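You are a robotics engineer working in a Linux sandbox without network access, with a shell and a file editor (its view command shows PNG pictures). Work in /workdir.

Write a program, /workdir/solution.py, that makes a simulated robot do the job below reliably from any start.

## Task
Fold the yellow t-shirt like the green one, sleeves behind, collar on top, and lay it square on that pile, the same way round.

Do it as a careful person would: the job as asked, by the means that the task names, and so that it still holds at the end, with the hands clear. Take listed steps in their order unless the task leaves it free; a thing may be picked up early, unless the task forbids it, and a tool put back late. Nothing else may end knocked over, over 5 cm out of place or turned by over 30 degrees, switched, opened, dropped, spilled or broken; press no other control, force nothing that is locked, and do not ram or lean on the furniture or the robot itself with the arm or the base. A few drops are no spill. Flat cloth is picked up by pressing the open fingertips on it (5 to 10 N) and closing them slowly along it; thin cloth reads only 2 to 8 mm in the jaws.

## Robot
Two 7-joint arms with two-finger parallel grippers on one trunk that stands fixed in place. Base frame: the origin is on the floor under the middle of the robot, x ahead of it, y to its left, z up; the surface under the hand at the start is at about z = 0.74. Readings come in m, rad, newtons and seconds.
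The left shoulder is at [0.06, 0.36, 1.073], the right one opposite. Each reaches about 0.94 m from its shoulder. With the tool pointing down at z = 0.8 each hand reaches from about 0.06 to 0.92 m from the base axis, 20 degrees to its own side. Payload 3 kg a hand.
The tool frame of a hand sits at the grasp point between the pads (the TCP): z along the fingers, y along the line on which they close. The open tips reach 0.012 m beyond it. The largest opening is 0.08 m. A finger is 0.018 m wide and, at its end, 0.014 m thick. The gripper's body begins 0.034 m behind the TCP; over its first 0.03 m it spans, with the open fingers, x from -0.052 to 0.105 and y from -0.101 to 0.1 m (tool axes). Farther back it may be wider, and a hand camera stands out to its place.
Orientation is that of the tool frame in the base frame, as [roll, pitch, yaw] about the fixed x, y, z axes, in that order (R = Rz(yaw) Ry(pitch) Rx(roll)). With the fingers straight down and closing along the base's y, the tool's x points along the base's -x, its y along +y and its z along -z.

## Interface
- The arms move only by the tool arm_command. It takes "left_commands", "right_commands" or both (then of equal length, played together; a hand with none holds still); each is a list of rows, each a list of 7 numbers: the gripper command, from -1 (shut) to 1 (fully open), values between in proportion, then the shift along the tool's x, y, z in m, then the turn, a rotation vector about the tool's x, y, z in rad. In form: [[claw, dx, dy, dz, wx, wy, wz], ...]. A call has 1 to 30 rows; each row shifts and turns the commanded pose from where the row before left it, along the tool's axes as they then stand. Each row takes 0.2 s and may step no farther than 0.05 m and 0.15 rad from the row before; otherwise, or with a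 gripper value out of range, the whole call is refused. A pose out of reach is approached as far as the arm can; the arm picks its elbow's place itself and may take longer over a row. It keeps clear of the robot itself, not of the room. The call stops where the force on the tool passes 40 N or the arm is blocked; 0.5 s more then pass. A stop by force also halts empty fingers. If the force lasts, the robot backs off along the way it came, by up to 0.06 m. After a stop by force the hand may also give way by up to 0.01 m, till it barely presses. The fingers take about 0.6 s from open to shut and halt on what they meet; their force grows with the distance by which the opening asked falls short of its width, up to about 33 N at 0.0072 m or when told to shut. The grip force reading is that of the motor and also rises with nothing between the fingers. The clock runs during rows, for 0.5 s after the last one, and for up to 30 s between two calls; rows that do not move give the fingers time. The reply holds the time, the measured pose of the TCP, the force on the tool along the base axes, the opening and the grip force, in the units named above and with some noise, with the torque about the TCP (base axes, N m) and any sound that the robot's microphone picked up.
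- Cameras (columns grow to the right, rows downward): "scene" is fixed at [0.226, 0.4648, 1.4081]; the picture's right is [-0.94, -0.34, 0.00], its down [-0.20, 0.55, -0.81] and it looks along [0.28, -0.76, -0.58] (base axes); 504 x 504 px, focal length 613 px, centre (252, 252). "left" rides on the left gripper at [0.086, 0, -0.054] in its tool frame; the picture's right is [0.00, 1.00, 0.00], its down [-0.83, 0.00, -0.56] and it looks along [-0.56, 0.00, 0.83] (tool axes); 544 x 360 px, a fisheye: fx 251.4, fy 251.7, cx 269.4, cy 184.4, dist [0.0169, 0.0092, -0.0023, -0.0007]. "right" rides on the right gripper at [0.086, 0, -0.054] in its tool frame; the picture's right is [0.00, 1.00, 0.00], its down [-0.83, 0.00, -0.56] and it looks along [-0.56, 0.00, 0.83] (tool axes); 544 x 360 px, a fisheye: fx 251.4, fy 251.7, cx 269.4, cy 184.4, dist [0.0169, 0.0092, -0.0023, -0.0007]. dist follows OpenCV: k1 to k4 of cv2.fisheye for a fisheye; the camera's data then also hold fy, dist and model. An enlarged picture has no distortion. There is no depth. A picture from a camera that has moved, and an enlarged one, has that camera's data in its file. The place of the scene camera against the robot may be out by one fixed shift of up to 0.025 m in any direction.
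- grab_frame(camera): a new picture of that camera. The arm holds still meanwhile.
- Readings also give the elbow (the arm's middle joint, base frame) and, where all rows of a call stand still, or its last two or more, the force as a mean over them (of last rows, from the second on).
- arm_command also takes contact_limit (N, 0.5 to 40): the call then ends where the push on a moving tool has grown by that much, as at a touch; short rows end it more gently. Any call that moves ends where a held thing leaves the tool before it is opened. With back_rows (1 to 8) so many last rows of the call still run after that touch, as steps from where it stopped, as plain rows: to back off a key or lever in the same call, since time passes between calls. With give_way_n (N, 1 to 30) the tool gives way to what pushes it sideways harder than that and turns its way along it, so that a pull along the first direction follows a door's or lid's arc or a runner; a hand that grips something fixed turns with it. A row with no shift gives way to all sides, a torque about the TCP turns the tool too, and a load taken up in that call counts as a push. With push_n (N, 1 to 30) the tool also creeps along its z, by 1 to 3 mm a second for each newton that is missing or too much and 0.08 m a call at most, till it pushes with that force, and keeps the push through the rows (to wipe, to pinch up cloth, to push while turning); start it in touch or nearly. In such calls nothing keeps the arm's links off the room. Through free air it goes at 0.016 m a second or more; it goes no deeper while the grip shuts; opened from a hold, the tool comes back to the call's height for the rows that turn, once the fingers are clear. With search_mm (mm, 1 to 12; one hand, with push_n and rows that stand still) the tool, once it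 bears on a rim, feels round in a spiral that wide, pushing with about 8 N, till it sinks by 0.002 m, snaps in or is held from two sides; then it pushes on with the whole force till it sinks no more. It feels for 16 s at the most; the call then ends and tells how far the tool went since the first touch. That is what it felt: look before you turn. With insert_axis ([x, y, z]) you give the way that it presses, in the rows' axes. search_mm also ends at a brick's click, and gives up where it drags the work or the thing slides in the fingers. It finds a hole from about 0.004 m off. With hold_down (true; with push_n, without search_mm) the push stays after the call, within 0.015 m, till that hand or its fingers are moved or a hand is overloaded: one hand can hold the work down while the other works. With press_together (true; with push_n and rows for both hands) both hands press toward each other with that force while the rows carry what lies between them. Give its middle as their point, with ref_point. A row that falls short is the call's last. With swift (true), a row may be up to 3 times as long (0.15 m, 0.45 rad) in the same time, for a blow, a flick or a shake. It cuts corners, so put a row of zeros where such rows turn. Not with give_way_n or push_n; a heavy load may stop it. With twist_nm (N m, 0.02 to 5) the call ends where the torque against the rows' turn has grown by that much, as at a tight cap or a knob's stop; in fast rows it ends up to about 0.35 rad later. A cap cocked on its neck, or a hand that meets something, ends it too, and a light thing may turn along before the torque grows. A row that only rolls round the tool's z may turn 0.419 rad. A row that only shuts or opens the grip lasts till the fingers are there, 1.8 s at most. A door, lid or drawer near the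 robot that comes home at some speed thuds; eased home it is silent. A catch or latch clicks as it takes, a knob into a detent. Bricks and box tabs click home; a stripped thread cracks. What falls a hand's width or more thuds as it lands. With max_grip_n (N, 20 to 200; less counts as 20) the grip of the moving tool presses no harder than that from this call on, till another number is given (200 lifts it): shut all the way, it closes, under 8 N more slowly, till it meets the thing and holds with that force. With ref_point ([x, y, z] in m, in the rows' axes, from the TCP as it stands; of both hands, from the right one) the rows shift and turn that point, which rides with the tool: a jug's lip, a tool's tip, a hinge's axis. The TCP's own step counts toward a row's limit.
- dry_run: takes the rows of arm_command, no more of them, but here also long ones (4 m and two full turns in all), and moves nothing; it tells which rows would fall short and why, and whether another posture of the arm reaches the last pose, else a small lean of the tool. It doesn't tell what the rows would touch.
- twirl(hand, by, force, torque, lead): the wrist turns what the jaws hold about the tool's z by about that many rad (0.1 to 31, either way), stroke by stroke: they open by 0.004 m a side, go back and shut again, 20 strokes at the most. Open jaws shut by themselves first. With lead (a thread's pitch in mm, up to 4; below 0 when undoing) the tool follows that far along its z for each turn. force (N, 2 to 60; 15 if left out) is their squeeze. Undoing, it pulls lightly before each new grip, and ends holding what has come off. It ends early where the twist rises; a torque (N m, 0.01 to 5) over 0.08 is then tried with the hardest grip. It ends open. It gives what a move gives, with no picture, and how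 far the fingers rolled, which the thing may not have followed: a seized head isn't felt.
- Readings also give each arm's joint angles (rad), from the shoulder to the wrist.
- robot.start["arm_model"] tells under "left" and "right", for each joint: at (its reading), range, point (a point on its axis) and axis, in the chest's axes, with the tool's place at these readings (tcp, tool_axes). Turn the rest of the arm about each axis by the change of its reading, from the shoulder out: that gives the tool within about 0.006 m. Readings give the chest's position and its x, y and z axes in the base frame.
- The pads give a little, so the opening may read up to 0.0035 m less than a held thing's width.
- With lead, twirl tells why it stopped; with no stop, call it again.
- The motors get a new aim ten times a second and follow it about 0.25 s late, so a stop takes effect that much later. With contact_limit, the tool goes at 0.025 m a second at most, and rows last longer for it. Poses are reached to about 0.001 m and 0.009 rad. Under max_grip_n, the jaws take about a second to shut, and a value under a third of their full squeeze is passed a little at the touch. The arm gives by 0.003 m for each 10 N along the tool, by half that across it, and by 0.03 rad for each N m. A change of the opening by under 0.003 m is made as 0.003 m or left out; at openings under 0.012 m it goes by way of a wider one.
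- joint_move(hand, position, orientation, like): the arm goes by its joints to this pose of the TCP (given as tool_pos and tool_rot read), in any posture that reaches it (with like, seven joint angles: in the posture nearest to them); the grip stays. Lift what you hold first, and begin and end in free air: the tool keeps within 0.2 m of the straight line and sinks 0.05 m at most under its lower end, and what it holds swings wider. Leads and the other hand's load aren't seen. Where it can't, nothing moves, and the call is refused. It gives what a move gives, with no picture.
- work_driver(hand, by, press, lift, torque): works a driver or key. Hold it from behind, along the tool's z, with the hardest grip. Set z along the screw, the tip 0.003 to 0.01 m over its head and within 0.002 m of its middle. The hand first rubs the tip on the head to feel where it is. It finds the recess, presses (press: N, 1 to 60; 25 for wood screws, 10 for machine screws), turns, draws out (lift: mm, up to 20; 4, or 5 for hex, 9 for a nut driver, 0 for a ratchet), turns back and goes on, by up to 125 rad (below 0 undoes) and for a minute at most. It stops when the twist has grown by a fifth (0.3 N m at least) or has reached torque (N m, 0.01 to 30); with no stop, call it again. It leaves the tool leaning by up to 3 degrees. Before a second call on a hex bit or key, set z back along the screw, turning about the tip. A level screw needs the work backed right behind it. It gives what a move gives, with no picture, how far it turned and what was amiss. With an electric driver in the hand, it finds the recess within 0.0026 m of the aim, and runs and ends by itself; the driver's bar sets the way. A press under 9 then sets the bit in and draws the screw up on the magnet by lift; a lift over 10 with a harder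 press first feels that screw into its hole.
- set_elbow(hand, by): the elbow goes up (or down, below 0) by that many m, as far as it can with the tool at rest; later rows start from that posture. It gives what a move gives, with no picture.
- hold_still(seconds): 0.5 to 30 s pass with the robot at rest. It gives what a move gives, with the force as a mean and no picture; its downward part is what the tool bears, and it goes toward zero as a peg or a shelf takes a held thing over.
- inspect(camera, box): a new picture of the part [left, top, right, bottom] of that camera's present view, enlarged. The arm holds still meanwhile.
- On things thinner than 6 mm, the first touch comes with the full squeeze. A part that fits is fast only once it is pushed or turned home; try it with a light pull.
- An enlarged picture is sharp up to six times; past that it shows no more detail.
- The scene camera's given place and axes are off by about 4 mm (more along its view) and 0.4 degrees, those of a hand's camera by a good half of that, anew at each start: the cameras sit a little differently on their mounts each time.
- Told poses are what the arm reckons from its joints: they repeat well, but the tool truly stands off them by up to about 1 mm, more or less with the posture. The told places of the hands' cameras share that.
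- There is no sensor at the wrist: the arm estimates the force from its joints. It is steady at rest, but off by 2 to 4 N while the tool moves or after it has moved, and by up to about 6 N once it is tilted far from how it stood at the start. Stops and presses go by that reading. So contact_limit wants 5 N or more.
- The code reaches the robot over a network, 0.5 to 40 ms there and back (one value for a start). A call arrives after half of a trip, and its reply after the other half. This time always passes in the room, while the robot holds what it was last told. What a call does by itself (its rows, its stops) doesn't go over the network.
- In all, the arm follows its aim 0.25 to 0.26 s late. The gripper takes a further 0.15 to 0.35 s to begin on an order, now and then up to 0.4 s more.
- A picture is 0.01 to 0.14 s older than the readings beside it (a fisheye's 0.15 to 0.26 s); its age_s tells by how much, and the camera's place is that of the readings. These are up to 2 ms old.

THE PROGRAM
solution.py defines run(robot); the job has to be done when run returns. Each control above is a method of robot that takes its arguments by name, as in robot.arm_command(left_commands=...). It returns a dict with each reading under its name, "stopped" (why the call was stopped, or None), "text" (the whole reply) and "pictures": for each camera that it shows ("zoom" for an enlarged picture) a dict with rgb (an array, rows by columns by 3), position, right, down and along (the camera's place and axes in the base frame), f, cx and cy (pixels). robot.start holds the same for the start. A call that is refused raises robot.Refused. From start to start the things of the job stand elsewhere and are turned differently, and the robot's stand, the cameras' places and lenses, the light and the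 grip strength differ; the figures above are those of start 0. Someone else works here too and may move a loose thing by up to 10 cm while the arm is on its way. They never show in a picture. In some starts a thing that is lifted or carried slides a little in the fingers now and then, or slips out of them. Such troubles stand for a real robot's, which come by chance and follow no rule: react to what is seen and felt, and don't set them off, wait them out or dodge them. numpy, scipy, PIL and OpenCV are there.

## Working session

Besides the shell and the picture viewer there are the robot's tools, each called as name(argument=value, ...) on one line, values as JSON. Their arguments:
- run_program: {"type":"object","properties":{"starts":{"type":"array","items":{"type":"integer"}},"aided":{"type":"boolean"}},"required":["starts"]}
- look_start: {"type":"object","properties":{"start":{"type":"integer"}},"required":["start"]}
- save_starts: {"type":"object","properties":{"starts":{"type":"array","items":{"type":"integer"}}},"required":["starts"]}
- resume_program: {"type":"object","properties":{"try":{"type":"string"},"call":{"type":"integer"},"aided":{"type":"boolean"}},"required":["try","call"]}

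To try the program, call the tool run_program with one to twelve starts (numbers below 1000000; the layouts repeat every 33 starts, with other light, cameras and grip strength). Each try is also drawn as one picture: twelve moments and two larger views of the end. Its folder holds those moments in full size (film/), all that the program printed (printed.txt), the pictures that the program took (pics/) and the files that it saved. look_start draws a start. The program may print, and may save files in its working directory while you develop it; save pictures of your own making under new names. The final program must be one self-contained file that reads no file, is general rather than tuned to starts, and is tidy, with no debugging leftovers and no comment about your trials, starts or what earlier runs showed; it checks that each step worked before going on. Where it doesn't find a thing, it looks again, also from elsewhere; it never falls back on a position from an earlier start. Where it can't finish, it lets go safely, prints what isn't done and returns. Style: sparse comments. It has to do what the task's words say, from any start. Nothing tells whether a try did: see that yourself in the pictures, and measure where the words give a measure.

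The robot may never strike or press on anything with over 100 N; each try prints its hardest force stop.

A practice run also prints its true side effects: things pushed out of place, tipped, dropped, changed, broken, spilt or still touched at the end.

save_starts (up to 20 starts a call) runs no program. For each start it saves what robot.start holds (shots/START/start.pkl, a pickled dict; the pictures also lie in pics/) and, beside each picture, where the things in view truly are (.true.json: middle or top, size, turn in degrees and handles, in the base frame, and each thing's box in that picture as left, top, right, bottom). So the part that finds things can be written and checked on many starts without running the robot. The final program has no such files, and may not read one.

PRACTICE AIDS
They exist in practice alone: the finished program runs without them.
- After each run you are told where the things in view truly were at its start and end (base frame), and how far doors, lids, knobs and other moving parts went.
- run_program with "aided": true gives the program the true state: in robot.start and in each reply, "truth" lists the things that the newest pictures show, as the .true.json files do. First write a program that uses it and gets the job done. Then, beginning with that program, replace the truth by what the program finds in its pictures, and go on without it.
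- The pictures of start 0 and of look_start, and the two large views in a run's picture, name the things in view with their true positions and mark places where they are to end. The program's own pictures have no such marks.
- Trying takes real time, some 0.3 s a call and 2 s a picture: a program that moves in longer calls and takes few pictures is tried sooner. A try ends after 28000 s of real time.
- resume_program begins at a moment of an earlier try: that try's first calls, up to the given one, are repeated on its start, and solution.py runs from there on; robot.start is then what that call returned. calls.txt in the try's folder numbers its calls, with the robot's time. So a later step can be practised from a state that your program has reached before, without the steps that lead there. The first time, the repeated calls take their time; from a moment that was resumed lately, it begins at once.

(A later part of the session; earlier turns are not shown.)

```bash
cd /workdir; sed -n 520,950p dev/sol.py
```

```text
        points += [a + (b - a) * (k + 0.5) / n for k in range(n)]
        normals += [sign * perp(unit(b - a))] * n
    return np.array(points), np.array(normals)


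def folded(*sides):
    """The pattern with these sides folded in."""
    return np.c_[PATTERN[:, 0], PATTERN[:, 1].clip(-FOLD if -1 in sides else -1, FOLD if 1 in sides else 1)]


def fit_pattern(m, part, near=None, pattern=PATTERN):
    """The pose in which that stretch of the pattern shares most outline with the mask, and how much."""
    depth, shape = depth_map(m), depth_map(filled(pattern + [0.4, 0]))
    points, normals = rim(pattern)
    kept = (points[:, 0] >= part[0]) & (points[:, 0] < part[1])
    points, normals = points[kept], normals[kept]
    cloth = GRID[::5, ::5][m[::5, ::5]]
    inside = GRID[::15, ::15][shape[::15, ::15] > 0.015] - [0.4, 0]
    inside = inside[(inside[:, 0] > part[0] - 0.08) & (inside[:, 0] < part[1] + 0.08) & (np.abs(inside[:, 1]) < 0.13)]

    def score(origins, angle, band):
        axes = Frame([0, 0], angle).axes
        inner, outer = (np.clip(sample(depth, origins[:, None] + (points + s * band * normals) @ axes) / band, -1, 1) for s in (-1, 1))
        stray = np.clip(-sample(shape, (cloth - origins[:, None]) @ axes.T + [0.4, 0]) / 0.02, 0, 1)
        bare = np.clip(-sample(depth, origins[:, None] + inside @ axes) / 0.02, 0, 1)
        return (np.clip((inner - outer) / 2, 0, 1) ** 2).mean(1) - stray.mean(1) - bare.mean(1)

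    C = outline(m)
    N = (np.roll(C, -4, 0) - np.roll(C, 4, 0))[::3]
    N = np.sign(cv2.contourArea(C.astype(np.float32), True)) * np.c_[N[:, 1], -N[:, 0]] / (norm(N)[:, None] + 1e-9)
    guesses = []
    for angle in np.radians(np.arange(0, 360, 5)) if near is None else near + np.radians(np.arange(-24, 25, 4)):
        axes = Frame([0, 0], angle).axes
        i, j = np.nonzero(N @ (normals @ axes).T > 0.94)
        votes = np.histogram2d(*(C[::3][i] - (points @ axes)[j]).T, bins=[np.arange(-0.3, 1.6, 0.01), np.arange(-1.1, 1.2, 0.01)])[0]
        votes = cv2.GaussianBlur(votes, (0, 0), 0.8)
        peaks = np.argwhere((votes == cv2.dilate(votes, np.ones((3, 3)))) & (votes >= 0.4 * votes.max()))
        origins = peaks[np.argsort(-votes[tuple(peaks.T)])[:8]] * 0.01 + [-0.295, -1.095]
        s = score(origins, angle, 0.012)
        guesses.append((s.max(), *origins[s.argmax()], angle))
    simplex = np.vstack([np.zeros(3), np.diag([0.008, 0.008, 0.04])])
    best = min((minimize(lambda v: -score(v[None, :2], v[2], 0.008)[0], guess[1:], method="Nelder-Mead",
                         options=dict(initial_simplex=guess[1:] + simplex, xatol=1e-3, fatol=2e-3))
                for guess in sorted(guesses)[-8:]), key=lambda fit: fit.fun)
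    return Frame(best.x[:2], best.x[2]), -best.fun


def misfit(m, polygon, margin=0.012):
    """Area of the polygon that the cloth leaves bare, and of cloth outside it."""
    depth = depth_map(filled(polygon))
    return area(~m & (depth > margin)), area(m & (depth < -margin))


def neckline(pics, F, z=TABLE + 0.005):
    """How far from the middle line the stitches of the deep front neckline lie, or None if they do not show."""
    r, a = np.meshgrid(np.arange(0.04, 0.088, 0.001), np.linspace(-1.1, 1.1, 120), indexing="ij")
    shifts = np.linspace(-0.028, 0.028, 15)
    scores = np.zeros(len(shifts))
    for pic in pics:
        for k, shift in enumerate(shifts):
            rgb = resample(pic, F.out(np.stack([0.012 + r * np.cos(a), shift + r * np.sin(a)], -1)), z)
            lum = ndimage.gaussian_filter1d(np.log(rgb[..., :2].mean(-1) + 4).reshape(len(r), -1, 4).mean(-1), 1.0, axis=0)
            dark = (np.minimum(lum[:-10], lum[10:]) - lum[5:-5]).clip(-0.03, 0.04)
            total = dark[:, 0]
            for column in dark.T[1:]:
                total = column + np.maximum(total, ndimage.maximum_filter1d(total, 3) - 0.015)
            scores[k] = max(scores[k], total.max() / dark.shape[1])
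    weight = (scores - scores.max() + 0.006).clip(0)
    note("   neck", scores.max(), weight @ shifts / weight.sum())  #D
    return weight @ shifts / weight.sum() if scores.max() > 0.025 else None


def rectangle(m):
    """The frame of the rectangle round the mask, along its longer side, and its size."""
    C = outline(m)
    centre, size, angle = cv2.minAreaRect((1000 * C).astype(np.float32))
    F = Frame(np.array(centre) / 1000, np.radians(angle + 90 * (size[1] > size[0])))
    Q, size = F.into(C), np.sort(size)[::-1] / 1000
    sides = [Q[(np.abs(Q[:, 0]) < 0.35 * size[0]) & (k * Q[:, 1] > 0.3 * size[1])] for k in (1, -1)]
    slope = np.mean([np.polyfit(*q.T, 1)[0] if len(q) > 20 else 0 for q in sides])
    return Frame(F.origin, F.angle + slope), size


def pile_frame(m):
    """The frame of a folded shirt, pointing to the end that has the notch of the collar."""
    F, size = rectangle(m)
    if np.abs(size / 2 - PILE).max() > 0.02:
        return None
    s, t = F.into(GRID[m]).T
    notch = [(k * s)[np.abs(np.abs(t) - 0.05) < 0.012].max() - (k * s)[np.abs(t) < 0.012].max() for k in (1, -1)]
    note("   pile", F.origin, np.degrees(F.angle), size, "notch", np.array(notch))  #D
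    F = Frame(F.origin, F.angle + np.pi * (notch[1] > notch[0]))
    return Frame(F.out([0.005, 0]), F.angle)


def track(pile, m, bare):
    """The pose near the pile's in which its rectangle covers most of the mask and least bare table."""
    gain = (m.astype(np.float32) - bare) / (4 * PILE.prod() / RES ** 2)
    cost = 0.1 * norm(GRID - pile.origin) + (norm(GRID - pile.origin) > 0.13)
    offsets = RES * np.stack(np.meshgrid(*[np.arange(80, -81, -1)] * 2, indexing="ij"), -1)
    fits = []
    for twist in np.radians(np.arange(-20, 21, 2)):
        shape = (np.abs(Frame([0, 0], pile.angle + twist).into(offsets)) < PILE).all(-1)
        score = cv2.filter2D(gain, -1, shape.astype(np.float32)) - cost - 0.02 * abs(twist)
        fits.append((score.max(), *GRID.reshape(-1, 2)[score.argmax()], pile.angle + twist))
    score, x, y, angle = max(fits)
    note("   track", score, x, y, np.degrees(angle), "was", pile.origin, np.degrees(pile.angle))  #D
    return Frame([x, y], angle) if score > 0.4 else None


# ---------------------------------------------------------------- the workplace

class Site:
    """The table's near edge (x) and its edge by the wall (y), the other things on it, and the pile."""

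    def __init__(self, g):
        for x, z in ((0.40, 1.22), (0.55, 1.25), (0.48, 1.1)):
            g.hurry({"left": ([x, 0.12, z + 0.03], down()), "right": ([x + 0.02, -0.26, z], down())})
            seen = [colours(g.picture(h, tag="site"), TABLE) for h in HANDS]
            yellow, wood, green = (np.any([s[k] for s in seen], 0) for k in ("yellow", "wood", "green"))
            shirt, pile = biggest(opened(yellow, 3)), biggest(opened(green, 5))
            if area(shirt) > 0.01 and area(pile) > 0.02:
                break
        else:
            raise Trouble("the shirt or the pile is not in view")
        x, y = GRID[:, 0, 0], GRID[0, :, 1]
        bare = opened(seen[0]["wood"] | shirt | pile, 3)
        self.edge = x[biggest((bare[:, (y > -0.15) & (y < 0.35)].mean(1) > 0.6)[:, None])[:, 0]].min()
        share = (wood & (np.abs(seen[0]["blueness"]) < 0.15) | pile)[(x > self.edge + 0.02) & (x < self.edge + 0.5)].mean(0)
        self.wall = g.wall = y[biggest(((share > 0.4) | (y > GRID[pile][:, 1].mean()))[:, None])[:, 0]].min()
        other = opened(~seen[0]["wood"] & ~ndimage.binary_dilation(shirt, iterations=12), 4)
        other &= (GRID[..., 0] > self.edge + 0.03) & (GRID[..., 0] < min(self.edge + 0.55, 0.9)) & (GRID[..., 1] > 0.15)
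        self.high = GRID[other][:, 1].min(initial=0.5)
        self.pile = Frame(GRID[seen[1]["green"] & pile].mean(0) if area(seen[1]["green"] & pile) > 0.02 else GRID[pile].mean(0), 0)
        self.shirt = GRID[shirt].mean(0)
        self.home, self.brushed = None, False  # where the pile stood, once it has been touched
        self.line = max(self.edge + 0.16, 0.48)
        note("site", self.edge, self.wall, self.high, self.pile.origin, self.shirt)  #D

    def moved(self, pile):
        """Unless the hands have dragged the pile, someone else has moved it, and its place is where they put it."""
        if self.home and not self.brushed:
            self.home = Frame(self.home.origin + pile.origin - self.pile.origin, self.home.angle)
        self.pile, self.brushed = pile, False

    @property
    def low(self):
        return corners(self.pile)[:, 1].max() + 0.012

    def free(self, p, R, width):
        """Whether a hand at this pose is clear of the table, the pile and the wall."""
        finger = width / 2 + 0.035
        hull = p + np.vstack([BODY, [[0, finger, -0.02], [0, -finger, -0.02]]]) @ R.T
        floor = np.where(off_pile(self.pile, hull[:, :2]) < 0.012, PILE_TOP, TABLE)
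        return (hull[:, 2] > floor + 0.003).all() and hull[:, 1].min() > self.wall + 0.01


def over_pile(g, site, shift=(0, 0), z=1.12):
    """Takes the right hand above the pile and returns a close-up of it."""
    c = site.pile.origin + shift
    if g.pos("left")[1] < c[1] + 0.45 or g.pos("left")[2] < 1.0:
        g.hurry({"left": ([0.48, max(c[1] + 0.5, 0.25), 1.2], outward("left"), 1.0)})
    x = np.clip(c[0], 0.45, 0.68)
    g.swing([x, max(c[1] + 0.05, site.wall + 0.2), z], down(-1.5), [0, -0.2, 0.1, 2.1, 0.2, 1.2, 1.5])
    box = c + np.array([[a, b] for a in (-0.2, 0.2) for b in (-0.27, 0.2)])
    return g.close_up("right", g.picture("right", tag="pile"), at_height(box, TABLE), "pile")


def find_pile(g, site):
    for shift, z in (((0, 0), 1.12), ((0, 0.08), 1.25), ((0.1, 0.05), 1.25), ((-0.1, 0.05), 1.25)):
        pic = over_pile(g, site, shift, z)
        m = biggest(opened(colours(pic, PILE_TOP - 0.004)["green"], 5))
        pile = pile_frame(m) if m.any() else None
        if pile:
            site.pile = pile
            step = np.gradient(np.median(colours(pic, TABLE)["blueness"][np.abs(GRID[:, 0, 0] - pile.origin[0]) < 0.1], 0))
            step[np.abs(GRID[0, :, 1] - site.wall) > 0.025] = 0
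            if step.max() > 0.03 and pile.origin[1] < site.wall + 0.25:
                site.wall = g.wall = GRID[0, step.argmax(), 1]
            note("pile", pile.origin, np.degrees(pile.angle), "wall", site.wall, step.max(), [(t["centre"][:2], t["yaw"] + 90) for t in g.robot.grab_frame(camera="right").get("truth") or [] if "folded" in t["name"]])  #D
            return
    raise Trouble("the pile is not in view")


def view(g, site, tag=""):
    """Looks at the shirt with both hands; returns its mask and the close-ups."""
    x, y = site.shirt
    for x, y, z in ((x, y, 1.17), (x, y, 1.27), (0.55, -0.15, 1.27), (0.55, 0.2, 1.27)):
        y = np.clip(y, site.wall + 0.38, 0.25)
        g.hurry({h: ([np.clip(x, 0.48, 0.62), y + SIDE[h] * 0.17, z], outward(h), 1.0) for h in HANDS})
        g.untwist()
        pics = [g.picture(h, tag=tag) for h in HANDS]
        m = cloth_mask(pics)
        if area(m) > 0.012:
            pics = [g.close_up(h, pic, at_height(outline(m), TABLE), tag) for h, pic in zip(HANDS, pics)]
            m = cloth_mask(pics)
            site.shirt = GRID[m].mean(0)
            g.log(tag)  #D
            return m, pics
    raise Trouble("the shirt is not in view")


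# ---------------------------------------------------------------- handling cloth

def pinch_pose(site, h, p, across, prefer, width=BITE, floor=TABLE):
    """The tool rotation that closes most nearly along `across` at p, or None."""
    p = np.array([*p, floor + 0.016])
    azimuth = heading(p - shoulder(h))
    options = []
    for skew in (0, 0.35, -0.35, 0.7, -0.7, 1.2, -1.2):
        for yaw in heading(across) + skew + np.pi * np.arange(-2.5, 3):
            if -3.5 < SIDE[h] * (yaw - azimuth) < 1.7:
                options += [(3 * abs(skew) + abs(wrap(yaw - prefer)) + 2 * abs(tilt), yaw, tilt)
                            for tilt in (0, 0.12, -0.12, 0.24, -0.24, 0.36, -0.36, 0.48, 0.6)]
    for _, yaw, tilt in sorted(options):
        R = down(yaw, tilt)
        if CRAMP < span(h, p + 0.006 * R[:, 2], R) < STRETCH - 0.002 and site.free(p, R, width):
            return R


def nip(g, spots, width, top):
    """Presses the open fingers on {hand: (xy, rotation)} and shuts them."""
    claw = claw_of(width)
    g.hurry({h: ([*p, top + 0.12], R, claw) for h, (p, R) in spots.items()})
    g.route({h: ([*p, top + 0.05],) for h, (p, R) in spots.items()},
            {h: ([*p, top + TIP + 0.008 * abs(R[2, 0])],) for h, (p, R) in spots.items()} | {"rows": 3}, {"rows": 2}, slack=0.03)
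    g.log("  near")  #D
    press = {} if all(4.5 < g.now[h + "_force"][2] < 10 for h in spots) else dict(push_n=6.0)
    rows = [[float(c), 0, 0, 0, 0, 0, 0] for c in np.linspace(claw, -1, round(width / 0.009))]
    if g.call("arm_command", **{h + "_commands": rows for h in spots}, **press):
        note("   !! nip", g.now["stopped"], [l[:200] for l in g.now["text"].split("\n") if not l.startswith(("left_", "right_", "chest", "clock", "left joints", "right joints"))])  #D
        g.call("arm_command", **{h + "_commands": rows[-1:] for h in spots})
    g.claw.update({h: -1.0 for h in spots})
    g.log("  shut" + "*" * len(press))  #D


def pinch(g, spots, width=BITE, top=TABLE + 0.001):
    """Tells whether all hands hold cloth; if not, they have let go."""
    nip(g, spots, width, top)
    if all(g.holds(h) for h in spots):
        return True
    release(g, spots)
    return False


def pinch_crease(g, spots):
    """Pinches front and back together, trying farther in where a hand gets less; returns the two points."""
    inward = unit(spots["right"][0] - spots["left"][0])
    for k in range(3):
        nip(g, spots, BITE, TABLE + 0.001)
        spots = {h: (p + 0.016 * SIDE[h] * inward, R) for h, (p, R) in spots.items() if g.width(h) < LAYERS}
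        if not spots:
            return np.array([g.pos(h)[:2] for h in HANDS])
        release(g, spots)
    release(g, HANDS)
    raise Untidy("the fold line could not be pinched")


def release(g, hands, shift=(0, 0)):
    opening = {h: (None, None, claw_of(0.025)) for h in hands} | {"rows": 3}
    g.route(opening, *[{h: (g.pos(h) + [*shift, rise],) for h in hands} for rise in (0.012, 0.08)], slack=0.04)


def line_spots(site, P):
    """Pinches at P[0] (left) and P[1] (right) that close across the line between them, or None."""
    spots = {h: (p, pinch_pose(site, h, p, perp(q - p), heading(q - p))) for h, p, q in zip(HANDS, P, P[::-1])}
    if P[:, 0].min() > site.edge + 0.012 and all(R is not None for _, R in spots.values()):
        return spots


def lay_path(site, start, P, length):
    """The legs that lift the cloth from `start`, shake it, and draw it down to P so that it trails behind by `length`."""
    centre, facing, gap = stance(start)
    end, final, taut = stance(P)
    way = np.sign(length)

    def at(back, height, roll=0.0):
        return pair(end - way * back * toward(final), TABLE + 0.022 + height, final, taut, way * roll)
    middle = np.clip(end - way * (abs(length) + 0.045) * toward(final), [0.5, site.low + 0.17], [0.6, 0.2])
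    top = TABLE + abs(length) + 0.05
    rise = [pair(centre + k * (middle - centre), z, facing + k * (final - facing), gap + k * (taut - gap))
            for k, z in ((0.1, 0.86), (0.4, (0.86 + top) / 2), (0.7, top - 0.04), (1, top))]
    shake = [pair(middle + ahead * toward(final), top + up, final, taut - slack) | {"speed": 0.55}
             for ahead, up, slack in ((0.04, -0.04, 0.06), (-0.03, 0.04, 0))]
    return rise, shake, [at(abs(length) + 0.045, abs(length) + 0.012), at(0.09, 0.06), at(0.03, 0.008, 0.2), at(0.01, 0, 0.3)]


def shake_and_lay(g, site, P, length, shakes=2):
    """Hangs the shirt from both hands, shakes it out, lays it down and lets go."""
    rise, shake, lay = lay_path(site, np.array([g.pos(h)[:2] for h in HANDS]), P, length)
    g.route(*rise, *shake * shakes, speed=0.3, spin=1.6, slack=0.04)
    g.log("  hung")  #D
    check_hold(g, HANDS)
    g.route(lay[0], {"rows": 2}, *lay[1:], slack=0.04)
    g.log("  laid")  #D
    ahead = toward(stance(P)[1])
    site.shirt = P.mean(0) - length / 2 * ahead
    release(g, HANDS, 0.015 * np.sign(length) * ahead)


def check_hold(g, hands):
    if not all(g.holds(h) for h in hands):
        raise Trouble("the cloth slipped out")


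def let_go(g, site):
    """Lays whatever is held on the free part of the table and lifts the open hands."""
    held = [h for h in HANDS if g.holds(h)]
    shut = [h for h in HANDS if g.claw[h] == -1]
    steps = []
    if held and max(g.pos(h)[2] for h in held) > 0.85:
        mid = np.mean([g.pos(h) for h in held], 0)
        x, y, drop = site.line, (site.low + site.high) / 2, min(g.pos(h)[2] for h in shut) - 0.80
        legs = [{h: (g.pos(h) + [x + dx - mid[0], y - mid[1], dz],) for h in shut} for dx, dz in ((0.1, 0), (-0.08, -drop))]
        steps.append(lambda: g.route(*legs, slack=0.1))
        site.shirt = np.array([x, y])
    apart = 0.04 * unit(g.pos("left") - g.pos("right"))
    steps += [lambda: g.route({h: (None, None, claw_of(0.04)) for h in HANDS} | {"rows": 3}),
              lambda: g.route({h: (g.pos(h) + 0.06 * UP,) for h in HANDS}, slack=0.1),
              lambda: g.route({h: (g.pos(h) + SIDE[h] * apart * (g.pos(h)[1] > site.wall + 0.25),) for h in HANDS}, slack=0.1)]
    steps += [lambda h=h: g.route({h: ([*g.pos(h)[:2], max(g.pos(h)[2], 0.9)],)}, {h: ([0.5, 0.22 * SIDE[h], 1.12],)}, slack=0.1)
              for h in HANDS * 2] + [g.tuck_right, g.tuck_left] * 2
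    for step in steps:
        try:
            step()
        except Trouble:
            pass


# ---------------------------------------------------------------- from the heap to an open shirt

def tip_spot(site, h, m, rank, inset):
    """Where and how to pinch the point of the outline that ranks highest among those in easy reach."""
    C, P = outline(m)[::2], GRID[m]
    for tip in C[np.argsort(5 * (norm(C - shoulder(h)[:2]) - 0.79).clip(0) - rank(C))]:
        way = unit(tip - P[norm(P - tip) < 0.045].mean(0))
        p, floor = tip - inset * way, TABLE
        if off_pile(site.pile, p) < 0.02:
            # Well inside the pile's edges, which the fingers must not catch.
            p, floor = site.pile.out(site.pile.into(p).clip(0.038 - PILE, PILE - 0.038)), PILE_TOP
        if norm(P - p).min() < 0.004 and p[0] > site.edge + 0.015 and norm(p - shoulder(h)[:2]) < 0.86:
            R = pinch_pose(site, h, p, perp(way), -SIDE[h] * np.pi / 2, 0.042, floor)
            if R is not None:
                return p, R, floor
    raise Trouble("the shirt is out of reach")


def take_tip(g, site, h, m, rank, inset=0.014, thick=0.002):
    p, R, floor = tip_spot(site, h, m, rank, inset)
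    if floor == PILE_TOP:
        site.home, site.brushed = site.home or site.pile, True
    return pinch(g, {h: (p, R)}, 0.042, floor + thick)


def string_out(g, site):
    """Shakes out what the left hand holds and draws it along the table."""
    x, y0 = site.line, site.low + 0.06
    y1 = min(y0 + 0.55, site.high - 0.06)
    top, p = TABLE + 0.54, g.pos("left")
    shake = [{"left": ([x, y0 + 0.1, z],), "speed": 0.6} for z in (top - 0.11, top, top - 0.11, top)]
    g.route({"left": (p + 0.12 * UP,)}, {"left": ([x, y0 + 0.1, top], outward("left")), "speed": 0.35}, *shake,
            {"left": ([x, y0, top - 0.03],)}, spin=2.0, slack=0.04)
    check_hold(g, ["left"])
    g.route({"left": ([x, y1 - 0.04, 0.80],), "speed": 0.3},
            {"left": ([x, y1, 0.775],), "right": ([x - 0.03, y1 - 0.42, 1.13], outward("right")), "speed": 0.4}, spin=2.0)
    site.shirt = np.array([x, y1 - 0.2])


def trail(g, site):
    """The mask of the strung-out shirt and the distance of its points from the left hand."""
    pic = g.picture("right", tag="trail")
    m = cloth_mask([pic])
    if area(m) < 0.008:
        raise Trouble("the shirt is not in view")
    hand = g.pos("left")[:2]
    return cloth_mask([g.close_up("right", pic, at_height(outline(m), TABLE), "trail")]), lambda P: norm(P - hand) * (P[:, 1] < hand[1])


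def spread(g, site):
    """Lays out what both hands hold by its ends, drawing it away from the robot."""
    gap = norm(g.pos("left") - g.pos("right")) + 0.005
    x, y = np.clip(site.edge + 0.42, 0.74, 0.83), min((site.low + site.high) / 2, site.low + 0.32)
    shake_and_lay(g, site, np.array([[x, y + gap / 2], [x, y - gap / 2]]), 0.29)


def unfold(g, site, m, way):
    """What trails farthest behind a held point is a corner; two such corners lie across the shirt.
    Begins at the tip that lies that way, and tells whether the shirt was spread."""
    g.tuck_right()
    if not take_tip(g, site, "left", m, lambda C: C @ way, 0.018, 0.013 if area(m) < 0.05 else 0.003):
        return False
    for k in range(4):
        string_out(g, site)
        m, distance = trail(g, site)
        note("length", distance(outline(m)).max())  #D
        if distance(outline(m)).max() > (0.43, 0.39, 0.36, 0.3)[k]:
            break
        release(g, ["left"])
        g.tuck_right()
        if not take_tip(g, site, "left", m, distance):
            return False
    for inset in (0.014, 0.026):
        if take_tip(g, site, "right", m, distance, inset):
            spread(g, site)
            return True
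        g.hurry({"right": ([site.line - 0.03, g.pos("left")[1] - 0.42, 1.13], outward("right"))})
        m, distance = trail(g, site)
    release(g, ["left"])
    return False


# ---------------------------------------------------------------- laying it flat

def cloth_end(m, F, q, way):
    """The point where the cloth ends, going from q along `way`, all in that frame."""
    steps = q + np.arange(0, 0.2, 0.001)[:, None] * way
    return steps[(sample(m.astype(float), F.out(steps)) > 0.5).argmin()]


def sag(m, F, t):
    """How far the cloth's shoulder lies inside the pattern's, at this distance from the middle line."""
    return cloth_end(m, F, [0.1, t], [-1, 0])[0] - np.interp(abs(t), HALF[2:7, 1], HALF[2:7, 0])


def shoulder_spots(m, F, widest):
    """On each shoulder, the outermost point up to which it lies flat."""
    out = [next((t for t in k * np.arange(widest, 0.1, -0.015) if sag(m, F, t) < 0.012), k * 0.09) for k in (1, -1)]
    return np.array([cloth_end(m, F, [0.1, t], [-1, 0]) + [0.014, 0] for t in out])


def hem_spots(m, F):
```

```bash
cd /workdir; sed -n 950,1352p dev/sol.py
```

```text
def hem_spots(m, F):
    Q, spots = F.into(GRID[m]), []
    for k in (1, -1):
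        near = Q[np.argsort(norm(Q - HEM * [1, k]))[:1000]]
        spots.append(near[np.argmax(near @ [1, k])] - [0.013, 0.018 * k])
    return np.array(spots)


def plan_lay(g, site, source, kept, front):
    """Where to lay the shirt, held at these two of its points: face up if that can be, and in reach for the next pinch."""
    free, others = (0, SHOULDERS) if kept[0, 0] > LENGTH / 2 else (LENGTH, HEM_CORNERS)
    trail = free - kept[0, 0]
    origins = np.stack(np.meshgrid(np.arange(0.3, 0.95, 0.02), np.arange(-0.3, 0.5, 0.02)), -1).reshape(-1, 1, 2)
    options = []

    def overhang(P, margin):
        return (site.edge + margin - P[..., 0].min(1)).clip(0)
    for face_up in (True, False):
        held = kept * [1, 1 if face_up == front else -1]
        for angle in np.radians(np.arange(0, 360, 10)):
            axes = Frame([0, 0], angle).axes
            parts = held + [1.1 * trail, 0], held, held - [0.3 * trail, 0], PATTERN, others, CREASE
            start, end, ahead, cloth, ends, crease = (origins + q @ axes for q in parts)
            again = np.minimum(burden(ends, 0.79), burden(ends[:, ::-1], 0.79)) + 10 * overhang(ends, 0.04)
            then = 2 * burden(crease, 0.79) + 10 * overhang(crease, 0.05) + 0.3 * again if face_up else 2 * again + 1
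            cost = (burden(start, 0.87) + burden(end, 0.86) + then + 5 * overhang(end, 0.02) + 0.5 * overhang(cloth, 0)
                    + 30 * (0.04 - off_pile(site.pile, ahead).min(1)).clip(0)
                    + 5 * (site.low + 0.03 - cloth[..., 1].min(1)).clip(0) + 5 * (cloth[..., 1].max(1) - site.high + 0.03).clip(0))
            k = cost.argmin()
            options.append((cost[k], end[k], -trail * np.sign(held[0, 1]), angle, face_up))
    options.sort(key=lambda option: option[0])
    best = next((option for option in options[:14] if g.possible(*sum(lay_path(site, source, *option[1:3]), []))), options[0])
    note("  plan", best[0], best[1], best[2], np.degrees(best[3]), best[4])  #D
    return best[1:]


def hold_and_lay(g, site, F, Q, front):
    """Shakes the shirt out by the shoulders or by the hem at Q; returns its new heading and whether it is face up."""
    by_hem = Q[0, 0] > LENGTH / 2
    Q = min(Q, Q[::-1], key=lambda order: burden(F.out(order), 0.79))
    spots = line_spots(site, F.out(Q))
    if spots is None:
        return None
    gap = norm(Q[0] - Q[1])
    gap += np.clip(2 * HEM_CORNERS[0, 1] - gap, 0.004, 0.02) if by_hem else 0.004
    kept = np.c_[(HEM_CORNERS if by_hem else SHOULDERS)[:, 0], np.sign(Q[:, 1]) * gap / 2]
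    P, length, angle, face_up = plan_lay(g, site, F.out(Q), kept, front)
    if not pinch(g, spots):
        return F.angle, front
    shake_and_lay(g, site, P, length)
    return angle, face_up


def flatten(g, site, tries):
    """Gets the shirt flat and face up; returns the pinches on its near fold line."""
    laid, fanned, holds = None, False, []
    for attempt in tries:
        m, pics = view(g, site, "flat")
        top, top_fit = fit_pattern(m, TOP, laid and laid[0])
        angle = top.angle if top_fit > 0.6 or not (laid or fanned) else laid[0] if laid else np.pi
        hem, hem_fit = fit_pattern(m, BOTTOM, angle)
        neck = neckline(pics, top)
        front = neck is not None or TOP in holds and laid[1] and (top_fit < 0.6 or holds[-1] == TOP)
        off = top.into(hem.out([LENGTH, 0])) - [LENGTH, 0]
        hem_open = hem_fit > 0.42 and abs(wrap(hem.angle - angle)) < 0.4 and area(m) > 0.095
        aligned = hem_open and abs(wrap(hem.angle - top.angle)) < 0.15 and (np.abs(off) < [0.05, 0.04]).all()
        # A collar that has hung free cannot be turned in, though the sleeves may be.
        top_open = top_fit > (0.4 if aligned and holds[-1:] == [BOTTOM] else 0.53)
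        smooth = max(abs(sag(m, top, t)) for t in (0.07, 0.085, 0.1)) < 0.01 and misfit(m, top.out(PATTERN))[0] < 0.015
        note("fit top", top_fit, top.origin, np.degrees(top.angle), "hem", hem_fit, np.degrees(hem.angle), "off", off, "area", area(m), "bare/stray", 1e4 * np.array(misfit(m, top.out(PATTERN))).round(4), "front", front, "smooth", smooth)  #D
        if aligned and top_open and smooth and neck is not None and top.axis[1] > 0:
            spots = line_spots(site, np.array([hem.out(CREASE[0]), top.out(CREASE[1] + [0, neck])]))
            if spots:
                return spots
        grips = []
        if top_open or top_fit > 0.42 and neck is not None and area(m) > 0.11:
            grips.append((TOP, top, shoulder_spots(m, top, 0.135 if front else 0.12)))
        if hem_open:
            grips.insert(0 if holds[-1:] == [TOP] else 1, (BOTTOM, hem, hem_spots(m, hem)))
        for part, F, Q in grips if len(holds) < 6 else []:
            note("  hold", part, Q)  #D
            laid = hold_and_lay(g, site, F, Q, front)
            if laid:
                fanned, holds = False, holds + [part]
                break
        else:
            # A corner that has hung free lies nearest to the robot.
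            laid, fanned, holds = None, unfold(g, site, m, toward(3.5 if fanned else 2.1 * attempt - 0.1)), []
    raise Trouble("the shirt would not lie flat")


# ---------------------------------------------------------------- tucking the sides under

def tuck_near_side(g, site, spots):
    """Hangs the shirt by its near fold line; drawn toward the robot, it comes to lie on the short flap."""
    gap = stance(pinch_crease(g, spots))[2] + 0.008
    x, y = max(0.44, site.edge + 0.03), strip_place(site) + CREASE[1, 0]
    shake_and_lay(g, site, np.array([[x + CREASE[1, 1] - CREASE[0, 1], y + gap], [x, y]]), -FOLD - CUFF[1], 0)


def strip_sides(m, F, side, stations):
    return np.array([side * cloth_end(m, F, [s, 0], [0, side])[1] for s in stations])


def tuck_far_side(g, site):
    """Lifts the far fold line till its flap hangs free, and lays it down again on the flap."""
    m, pics = view(g, site, "one")
    F, _ = fit_pattern(m, WHOLE, np.pi / 2, folded(1))
    neck = neckline(pics, F)
    stations = np.linspace(0.09, 0.37, 5)
    sides = strip_sides(m, F, 1, stations)
    bare, stray = misfit(m, F.out(folded(1)))
    note("one", _, F.origin, np.degrees(F.angle), "sides", sides, "bare/stray cm2", 1e4 * bare, 1e4 * stray)  #D
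    if neck is None or np.abs(sides - FOLD).max() > 0.025 or bare > 0.008 or stray > 0.002:
        raise Untidy("the first fold is untidy")
    Q = np.c_[CREASE[:, 0], np.polyval(np.polyfit(stations, sides, 1), CREASE[:, 0]) - 2 * CREASE[:, 1]]
    Q[1, 1] += 0.4 * (neck - CREASE[1, 1] - Q[1, 1])
    Q[0, 1] += np.clip(cloth_end(m, F, [0.38, 0], [0, -1])[1] + 0.072 - Q[0, 1], -0.008, 0.012)
    Q[0, 0] += cloth_end(m, F, [0.33, Q[0, 1]], [1, 0])[0] - LENGTH
    spots = line_spots(site, F.out(Q))
    if spots is None:
        raise Untidy("the far side is out of reach")
    centre, facing, gap = stance(pinch_crease(g, spots))

    def at(back, height, roll=0.0):
        legs = pair(centre, 0, facing, gap + 0.008, roll)
        return {h: ([*(p[:2] - (slack + k * back) * toward(facing)), TABLE + 0.022 + k * height], R)
                for (h, (p, R, _)), k, slack in zip(legs.items(), (0.9, 1), (0.002, 0.008))}
    g.route(at(0.02, 0.03), at(0.15, 0.15), {"rows": 3}, speed=0.15, slack=0.03)
    g.log("  up")  #D
    check_hold(g, HANDS)
    g.route(at(0.14, 0.13), at(0.065, 0.05, 0.1), at(0.018, 0.006, 0.25), at(0, 0, 0.3), speed=0.15, slack=0.03)
    g.log("  tucked")  #D
    site.shirt = F.out([LENGTH / 2, 0])
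    release(g, HANDS, 0.015 * toward(facing))


def find_strip(g, site):
    """The frame of the strip on its middle line, and its mask."""
    m, pics = view(g, site, "strip")
    F, _ = fit_pattern(m, WHOLE, np.pi / 2, folded(1, -1))
    stations = np.linspace(0.07, 0.38, 5)
    near, far = (strip_sides(m, F, side, stations) for side in (1, -1))
    slope, offset = np.polyfit(stations, (near - far) / 2, 1)
    F = Frame(F.out([0, offset]), F.angle + slope)
    neck = neckline(pics, F, TABLE + 0.01)
    bare, stray = misfit(m, F.out(folded(1, -1)), 0.015)
    note("strip", _, F.origin, np.degrees(F.angle), "widths", near + far, "bare/stray cm2", 1e4 * bare, 1e4 * stray)  #D
    if abs(neck or 0) > 0.022 or np.abs(near + far - 2 * FOLD).max() > 0.024 or bare > 0.0015 or stray > 0.0006:
        raise Untidy("the side folds are untidy")
    return F, m


# ---------------------------------------------------------------- sliding the pile

def plan_stroke(site, goal):
    """The stroke that gets the pile nearest to the goal: hooking it toward the robot's middle, or pushing it away."""
    pile, angle = site.pile, facing_pile(site.pile)[0]
    need, options = goal - pile.origin, []
    for k in range(4):
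        yaw, facing, hooked = angle - k % 2 * np.pi / 2, angle + k * np.pi / 2, k in (1, 2)
        R, gap = down(yaw, -0.2 if hooked else -0.38), (0.024, 0.017)[k % 2]
        for skew in np.linspace(-0.4, 0.4, 17):
            way = toward(facing + skew)
            start = pile.origin - (PILE[k % 2] + gap) / np.cos(skew) * way
            clear = start[1] > site.wall + max(0.034, 0.135 * abs(np.cos(yaw))) and start[0] > 0.36
            if clear and need @ way > 0.012 and span("right", [*start, 0.763], R) < STRETCH + 0.012:
                options.append((start, way, need @ way, (gap - 0.011) / np.cos(skew), R, yaw, TABLE + (0.024 if hooked else 0.0175)))
    return max(options, key=lambda option: option[2], default=None)


def stroke(g, site, goal):
    """Slides the pile toward the goal with two fingertips on one of its sides; tells whether there was one to use."""
    plan = plan_stroke(site, goal)
    if plan is None:
        return False
    start, way, length, lead, R, yaw, z = plan
    note("stroke", start, way, length, np.degrees(yaw))  #D
    above = [start[0], max(start[1], site.wall + 0.16), 0.9]
    if start[1] < site.wall + 0.25:
        g.swing(above, R, [1.1, 0.7, -1.1, 2.3, 0.9, 0.7, -yaw - 0.6], -0.18)
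    else:
        g.hurry({"right": ([*start, 1.0], R)}, {"right": (above,)})
    end = start + way * (length + lead)
    try:
        g.spare_wall(g.plan([{"right": ([*p, z],)} for p in (start, end)], 0.2, 1)[0])
        g.route({"right": ([*start + [0, 0.02 * (start[1] < site.wall + 0.1)], 0.83], R, claw_of(0.07))}, speed=0.15)
        g.route({"right": ([*start, 0.81],)}, {"right": ([*start, z],)}, speed=0.05, spin=0.5, contact_limit=12)
        g.log("  down")  #D
        g.route({"right": ([*end, z],)}, speed=0.05, contact_limit=20)
        g.log("  slid")  #D
        site.pile = Frame(site.pile.origin + length * way, site.pile.angle)
        g.route({"right": (g.pos("right") + [*-0.015 * way, 0.006],)})
    except Trouble:
        pass
    x, y, _ = g.pos("right")
    g.route({"right": ([x, y + 0.003, 0.87],)}, {"right": ([x, max(y, site.wall + 0.22), 0.92],)}, slack=0.03)
    return True


def facing_pile(pile):
    """The heading of the hands over the pile, and 1 where the collar lies that way."""
    way = 1 if pile.axis[0] > 0 else -1
    return heading(way * pile.axis), way


def carrying(centre, z, facing, splay=0.0, stretch=0.004):
    """The hands on the strip's middle, leaning farther apart by `splay`."""
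    return pair(centre, z, facing, GAP + stretch, 0, np.subtract(TILTS, splay))


def laying(pile, splay=SPLAY):
    """Legs that hang the doubled strip beyond the pile's collar end and draw it over the pile."""
    way = [(0.15, 0.262, splay), (0.147, 0.215, splay), (0.113, 0.198, splay), (-0.014, 0.074, splay),
           (-0.064, 0.04, 0.15 * splay, 0.01), (-0.086, 0.03, -0.05, 0.013)]
    return [carrying(pile.out([s, 0]), PILE_TOP + height, facing_pile(pile)[0], *hold) for s, height, *hold in way]


def strain(site, pile, splay=SPLAY):
    """By how much the hands would be short of reach or of room at a pile in that place."""
    legs = laying(pile, splay)
    left, right = (np.array([leg[h][0] for leg in legs]) for h in HANDS)
    wrist = right - [0.2 * leg["right"][1][:, 2] for leg in legs]
    far = norm(left[:, :2] - shoulder("left")[:2]) - 0.825 - 0.35 * (left[:, 2] - PILE_TOP)
    return max(0, far.max()) + max(0, site.wall + 0.16 - wrist[:, 1].min()) + 0.5 * max(0, 0.36 - right[:, 0].min())


def pile_goal(site, obstacle=None):
    """The nearest place for the pile that both hands reach and that is clear of the obstacle's points."""
    here = site.pile

    def cost(shift):
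        pile = Frame(here.origin + shift, here.angle)
        over = max(0, min(site.edge + 0.005, corners(here)[:, 0].min()) - corners(pile)[:, 0].min())
        crowd = 0 if obstacle is None else max(0, 0.022 - off_pile(pile, obstacle).min())
        skew = abs(wrap(heading(shift) - facing_pile(here)[0] - np.pi / 2)) * shift.any()
        return norm(shift) + 10 * strain(site, pile) + 30 * (over + crowd) + 0.05 * (skew > 0.35)
    shifts = (np.array([a, b]) for a in 0.015 * np.arange(-12, 5) for b in 0.015 * np.arange(18))
    return here.origin + min((v for v in shifts if v @ toward(facing_pile(here)[0] - 0.35) <= 0), key=cost)


def strip_place(site):
    """The y for the collar that leaves room for the pile."""
    low = max(site.low, corners(Frame(pile_goal(site), site.pile.angle))[:, 1].max() + 0.012)
    return min(max(low + 0.06, -0.1), site.high - 0.015 - LENGTH)


def fetch_pile(g, site, F):
    """Slides the pile into the reach of both hands."""
    obstacle = F.out(rim(np.array([[-0.02, 0.1], [LENGTH, 0.1], [LENGTH, -0.1], [-0.02, -0.1]]))[0])
    for k in range(5):
        meant = site.pile
        find_pile(g, site)
        if k == 0:
            found, site.pile = site.pile, meant
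            site.moved(found)
        goal = pile_goal(site, obstacle)
        note("goal", goal, "strain", strain(site, site.pile))  #D
        if strain(site, site.pile) < 0.012 or k == 4:
            break
        site.home = site.home or site.pile
        if not stroke(g, site, goal):
            break
    if strain(site, site.pile, 0) > 0.05:
        raise Trouble("the pile could not be brought within reach")


def return_pile(g, site):
    """Slides the pile back to where it stood; returns how far from there it ends."""
    if site.home is None:
        return 0.0
    for _ in range(4):
        if norm(site.home.origin - site.pile.origin) < 0.022 or not stroke(g, site, site.home.origin):
            break
        seen = colours(over_pile(g, site, z=1.2), PILE_TOP + 0.01)
        site.pile = track(site.pile, seen["green"] | seen["yellow"], seen["wood"]) or site.pile
        note("back", site.pile.origin, "home", site.home.origin, [t for t in g.robot.grab_frame(camera="right").get("truth") or [] if "t-shirt" in t["name"]])  #D
    return norm(site.home.origin - site.pile.origin)


# ---------------------------------------------------------------- onto the pile

def lift_strip(g, site, F, P):
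    """Lifts the strip by its middle, peeling the upper half off the table, and turns it to face the pile's way."""
    (centre, facing, _), final = stance(P), facing_pile(site.pile)[0]
    beside = np.array([np.clip(site.pile.origin[0] + 0.05, 0.55, 0.65), site.pile.origin[1] + 0.2])
    peel = (0.01, 0.79), (0.1, 0.9), (0.15, 0.97), (0.15, 1.02)
    g.route(*[carrying(centre - along * F.axis, z, facing) for along, z in peel], speed=0.15, slack=0.03)
    g.log("  hung")  #D
    check_hold(g, HANDS)
    g.route(carrying(beside, 1.12, final), speed=0.15, spin=0.7, slack=0.03)
    g.log("  turned")  #D


def take_middle(g, site):
    """Pinches all layers of the strip on both sides of its middle; returns its frame and the two points."""
    for _ in range(3):
        F, m = find_strip(g, site)
        middle = np.mean([cloth_end(m, F, [MIDDLE, 0], [0, k]) for k in (-1, 1)], 0)
        Q = middle + [[0, -GAP / 2], [0, GAP / 2]]
        P = F.out(Q)[::facing_pile(site.pile)[1]]
        centre, facing, gap = stance(P)
        note("  spots", Q)  #D
        approach = [pair(centre, 0.97, facing / 2, gap + 0.12, 0, TILTS, claw_of(0.064)), pair(centre, 0.87, facing, gap + 0.02, 0, TILTS)]
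        g.hurry(*approach)
        nip(g, {h: (np.array(p[:2]), R) for h, (p, R, _) in pair(centre, 0, facing, gap, 0, TILTS).items()}, 0.064, TABLE + 0.002)
        if min(map(g.width, HANDS)) > LAYERS:
            return F, P
        g.route({h: (None, None, claw_of(0.064)) for h in HANDS} | {"rows": 4})
        g.hurry(*approach[::-1])
    raise Untidy("the strip could not be pinched")


def room_to_lay(site):
    """The legs of the laying, with as much splay as the wall leaves room for."""
    least = strain(site, site.pile, 0)
    return laying(site.pile, next(s for s in (SPLAY, SPLAY / 2, 0) if strain(site, site.pile, s) < least + 0.016))


def stack(g, site):
    """Lays the doubled strip on the pile."""
    fetch_pile(g, site, find_strip(g, site)[0])
    F, P = take_middle(g, site)
    lift_strip(g, site, F, P)
    for _ in range(3):
        g.route(room_to_lay(site)[0], {"rows": 3}, speed=0.12, spin=0.8, slack=0.03)
        seen = colours(g.picture("right", tag="lower"), PILE_TOP - 0.004)
        pile = track(site.pile, seen["green"], seen["wood"])
        if pile is None or norm(pile.origin - site.pile.origin) < 0.018:
            break
        site.moved(pile)
        if strain(site, pile, 0) > 0.05:
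            raise Trouble("the pile was moved out of reach")
    check_hold(g, HANDS)
    g.route(*room_to_lay(site)[1:], speed=0.1, slack=0.03)
    g.log("  upper")  #D
    [g.picture(h, tag="upper") for h in HANDS]  #D
    site.shirt = site.pile.origin
    try:
        release(g, HANDS, -0.032 * site.pile.axis)
        g.hurry({"left": (g.pos("left") + [0.05, 0.25, 0.2],), "right": (g.pos("right") + [0.08, 0.04, 0.15],)})
    except Trouble:
        note("TROUBLE withdrawing")  #D
        let_go(g, site)


def check_packet(g, site):
    """Measures the packet's edges and size against the pile's, and how far anything but the collar sticks out of it."""
    pic = over_pile(g, site, z=1.2)
    m = cloth_mask([pic], PILE_TOP + 0.014)
    if area(m) < 0.02:
        raise Untidy("the shirt is not on the pile")
    Q = site.pile.into(GRID[m])
    edges = np.array([Q.max(0), -Q.min(0)]) - PILE
    lo, hi = np.percentile(Q, [10, 90], axis=0)
    sticking = (edges + PILE - [hi, -lo] - (hi - lo) / 8).flat[1:].max()
    bare = misfit(m, corners(site.pile), 0.025)[0]
    green = area(opened(colours(pic, PILE_TOP)["green"], 3))
    note("packet edges", edges.T, "size", edges.sum(0), "sticking", sticking, "bare/green", 1e4 * bare, 1e4 * green)  #D
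    if max(np.abs(edges).max(), np.abs(edges.sum(0)).max()) > 0.023 or sticking > 0.015 or bare > 0.001 or green > 0.009:
        raise Untidy("the shirt does not lie square on the pile")


def fold(g, site):
    """Takes the steps in turn, going back where one fails; returns what went wrong in the end, if anything."""
    tries = iter(range(32))
    steps = [lambda g, site: tuck_near_side(g, site, flatten(g, site, tries)), tuck_far_side, stack, check_packet]
    k, failures = 0, []
    while k < len(steps):
        try:
            steps[k](g, site)
            k += 1
        except Trouble as why:
            note("TROUBLE", why)  #D
            if not isinstance(why, Untidy):
                let_go(g, site)
            if len(failures) > 12 or g.now["clock"] > PATIENCE:
                return why
            failures.append(k)
            if isinstance(why, Untidy) or failures[-3:] == [k] * 3:
                k = 0


def run(robot):
    g = Rig(robot)
    try:
        site = Site(g)
        find_pile(g, site)
    except Trouble as why:
        print(f"Not done, nothing was touched: {why}.")
        return
    problem = fold(g, site)
    try:
        off = return_pile(g, site)
        g.tuck_right()
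        g.hurry({h: (None, None, 1.0) for h in HANDS} | {"left": ([0.4, 0.3, 1.2], outward("left"), 1.0)})
        if off > 0.04:
            print(f"Not done: the pile is {100 * off:.0f} cm from where it stood.")
    except Trouble as why:
        let_go(g, site)
        print(f"Not done: the pile may not be back in its place: {why}.")
    g.log("end")  #D
    print(f"Not done: the shirt is not folded on the pile: {problem}." if problem else "The shirt lies folded on the pile.")
```

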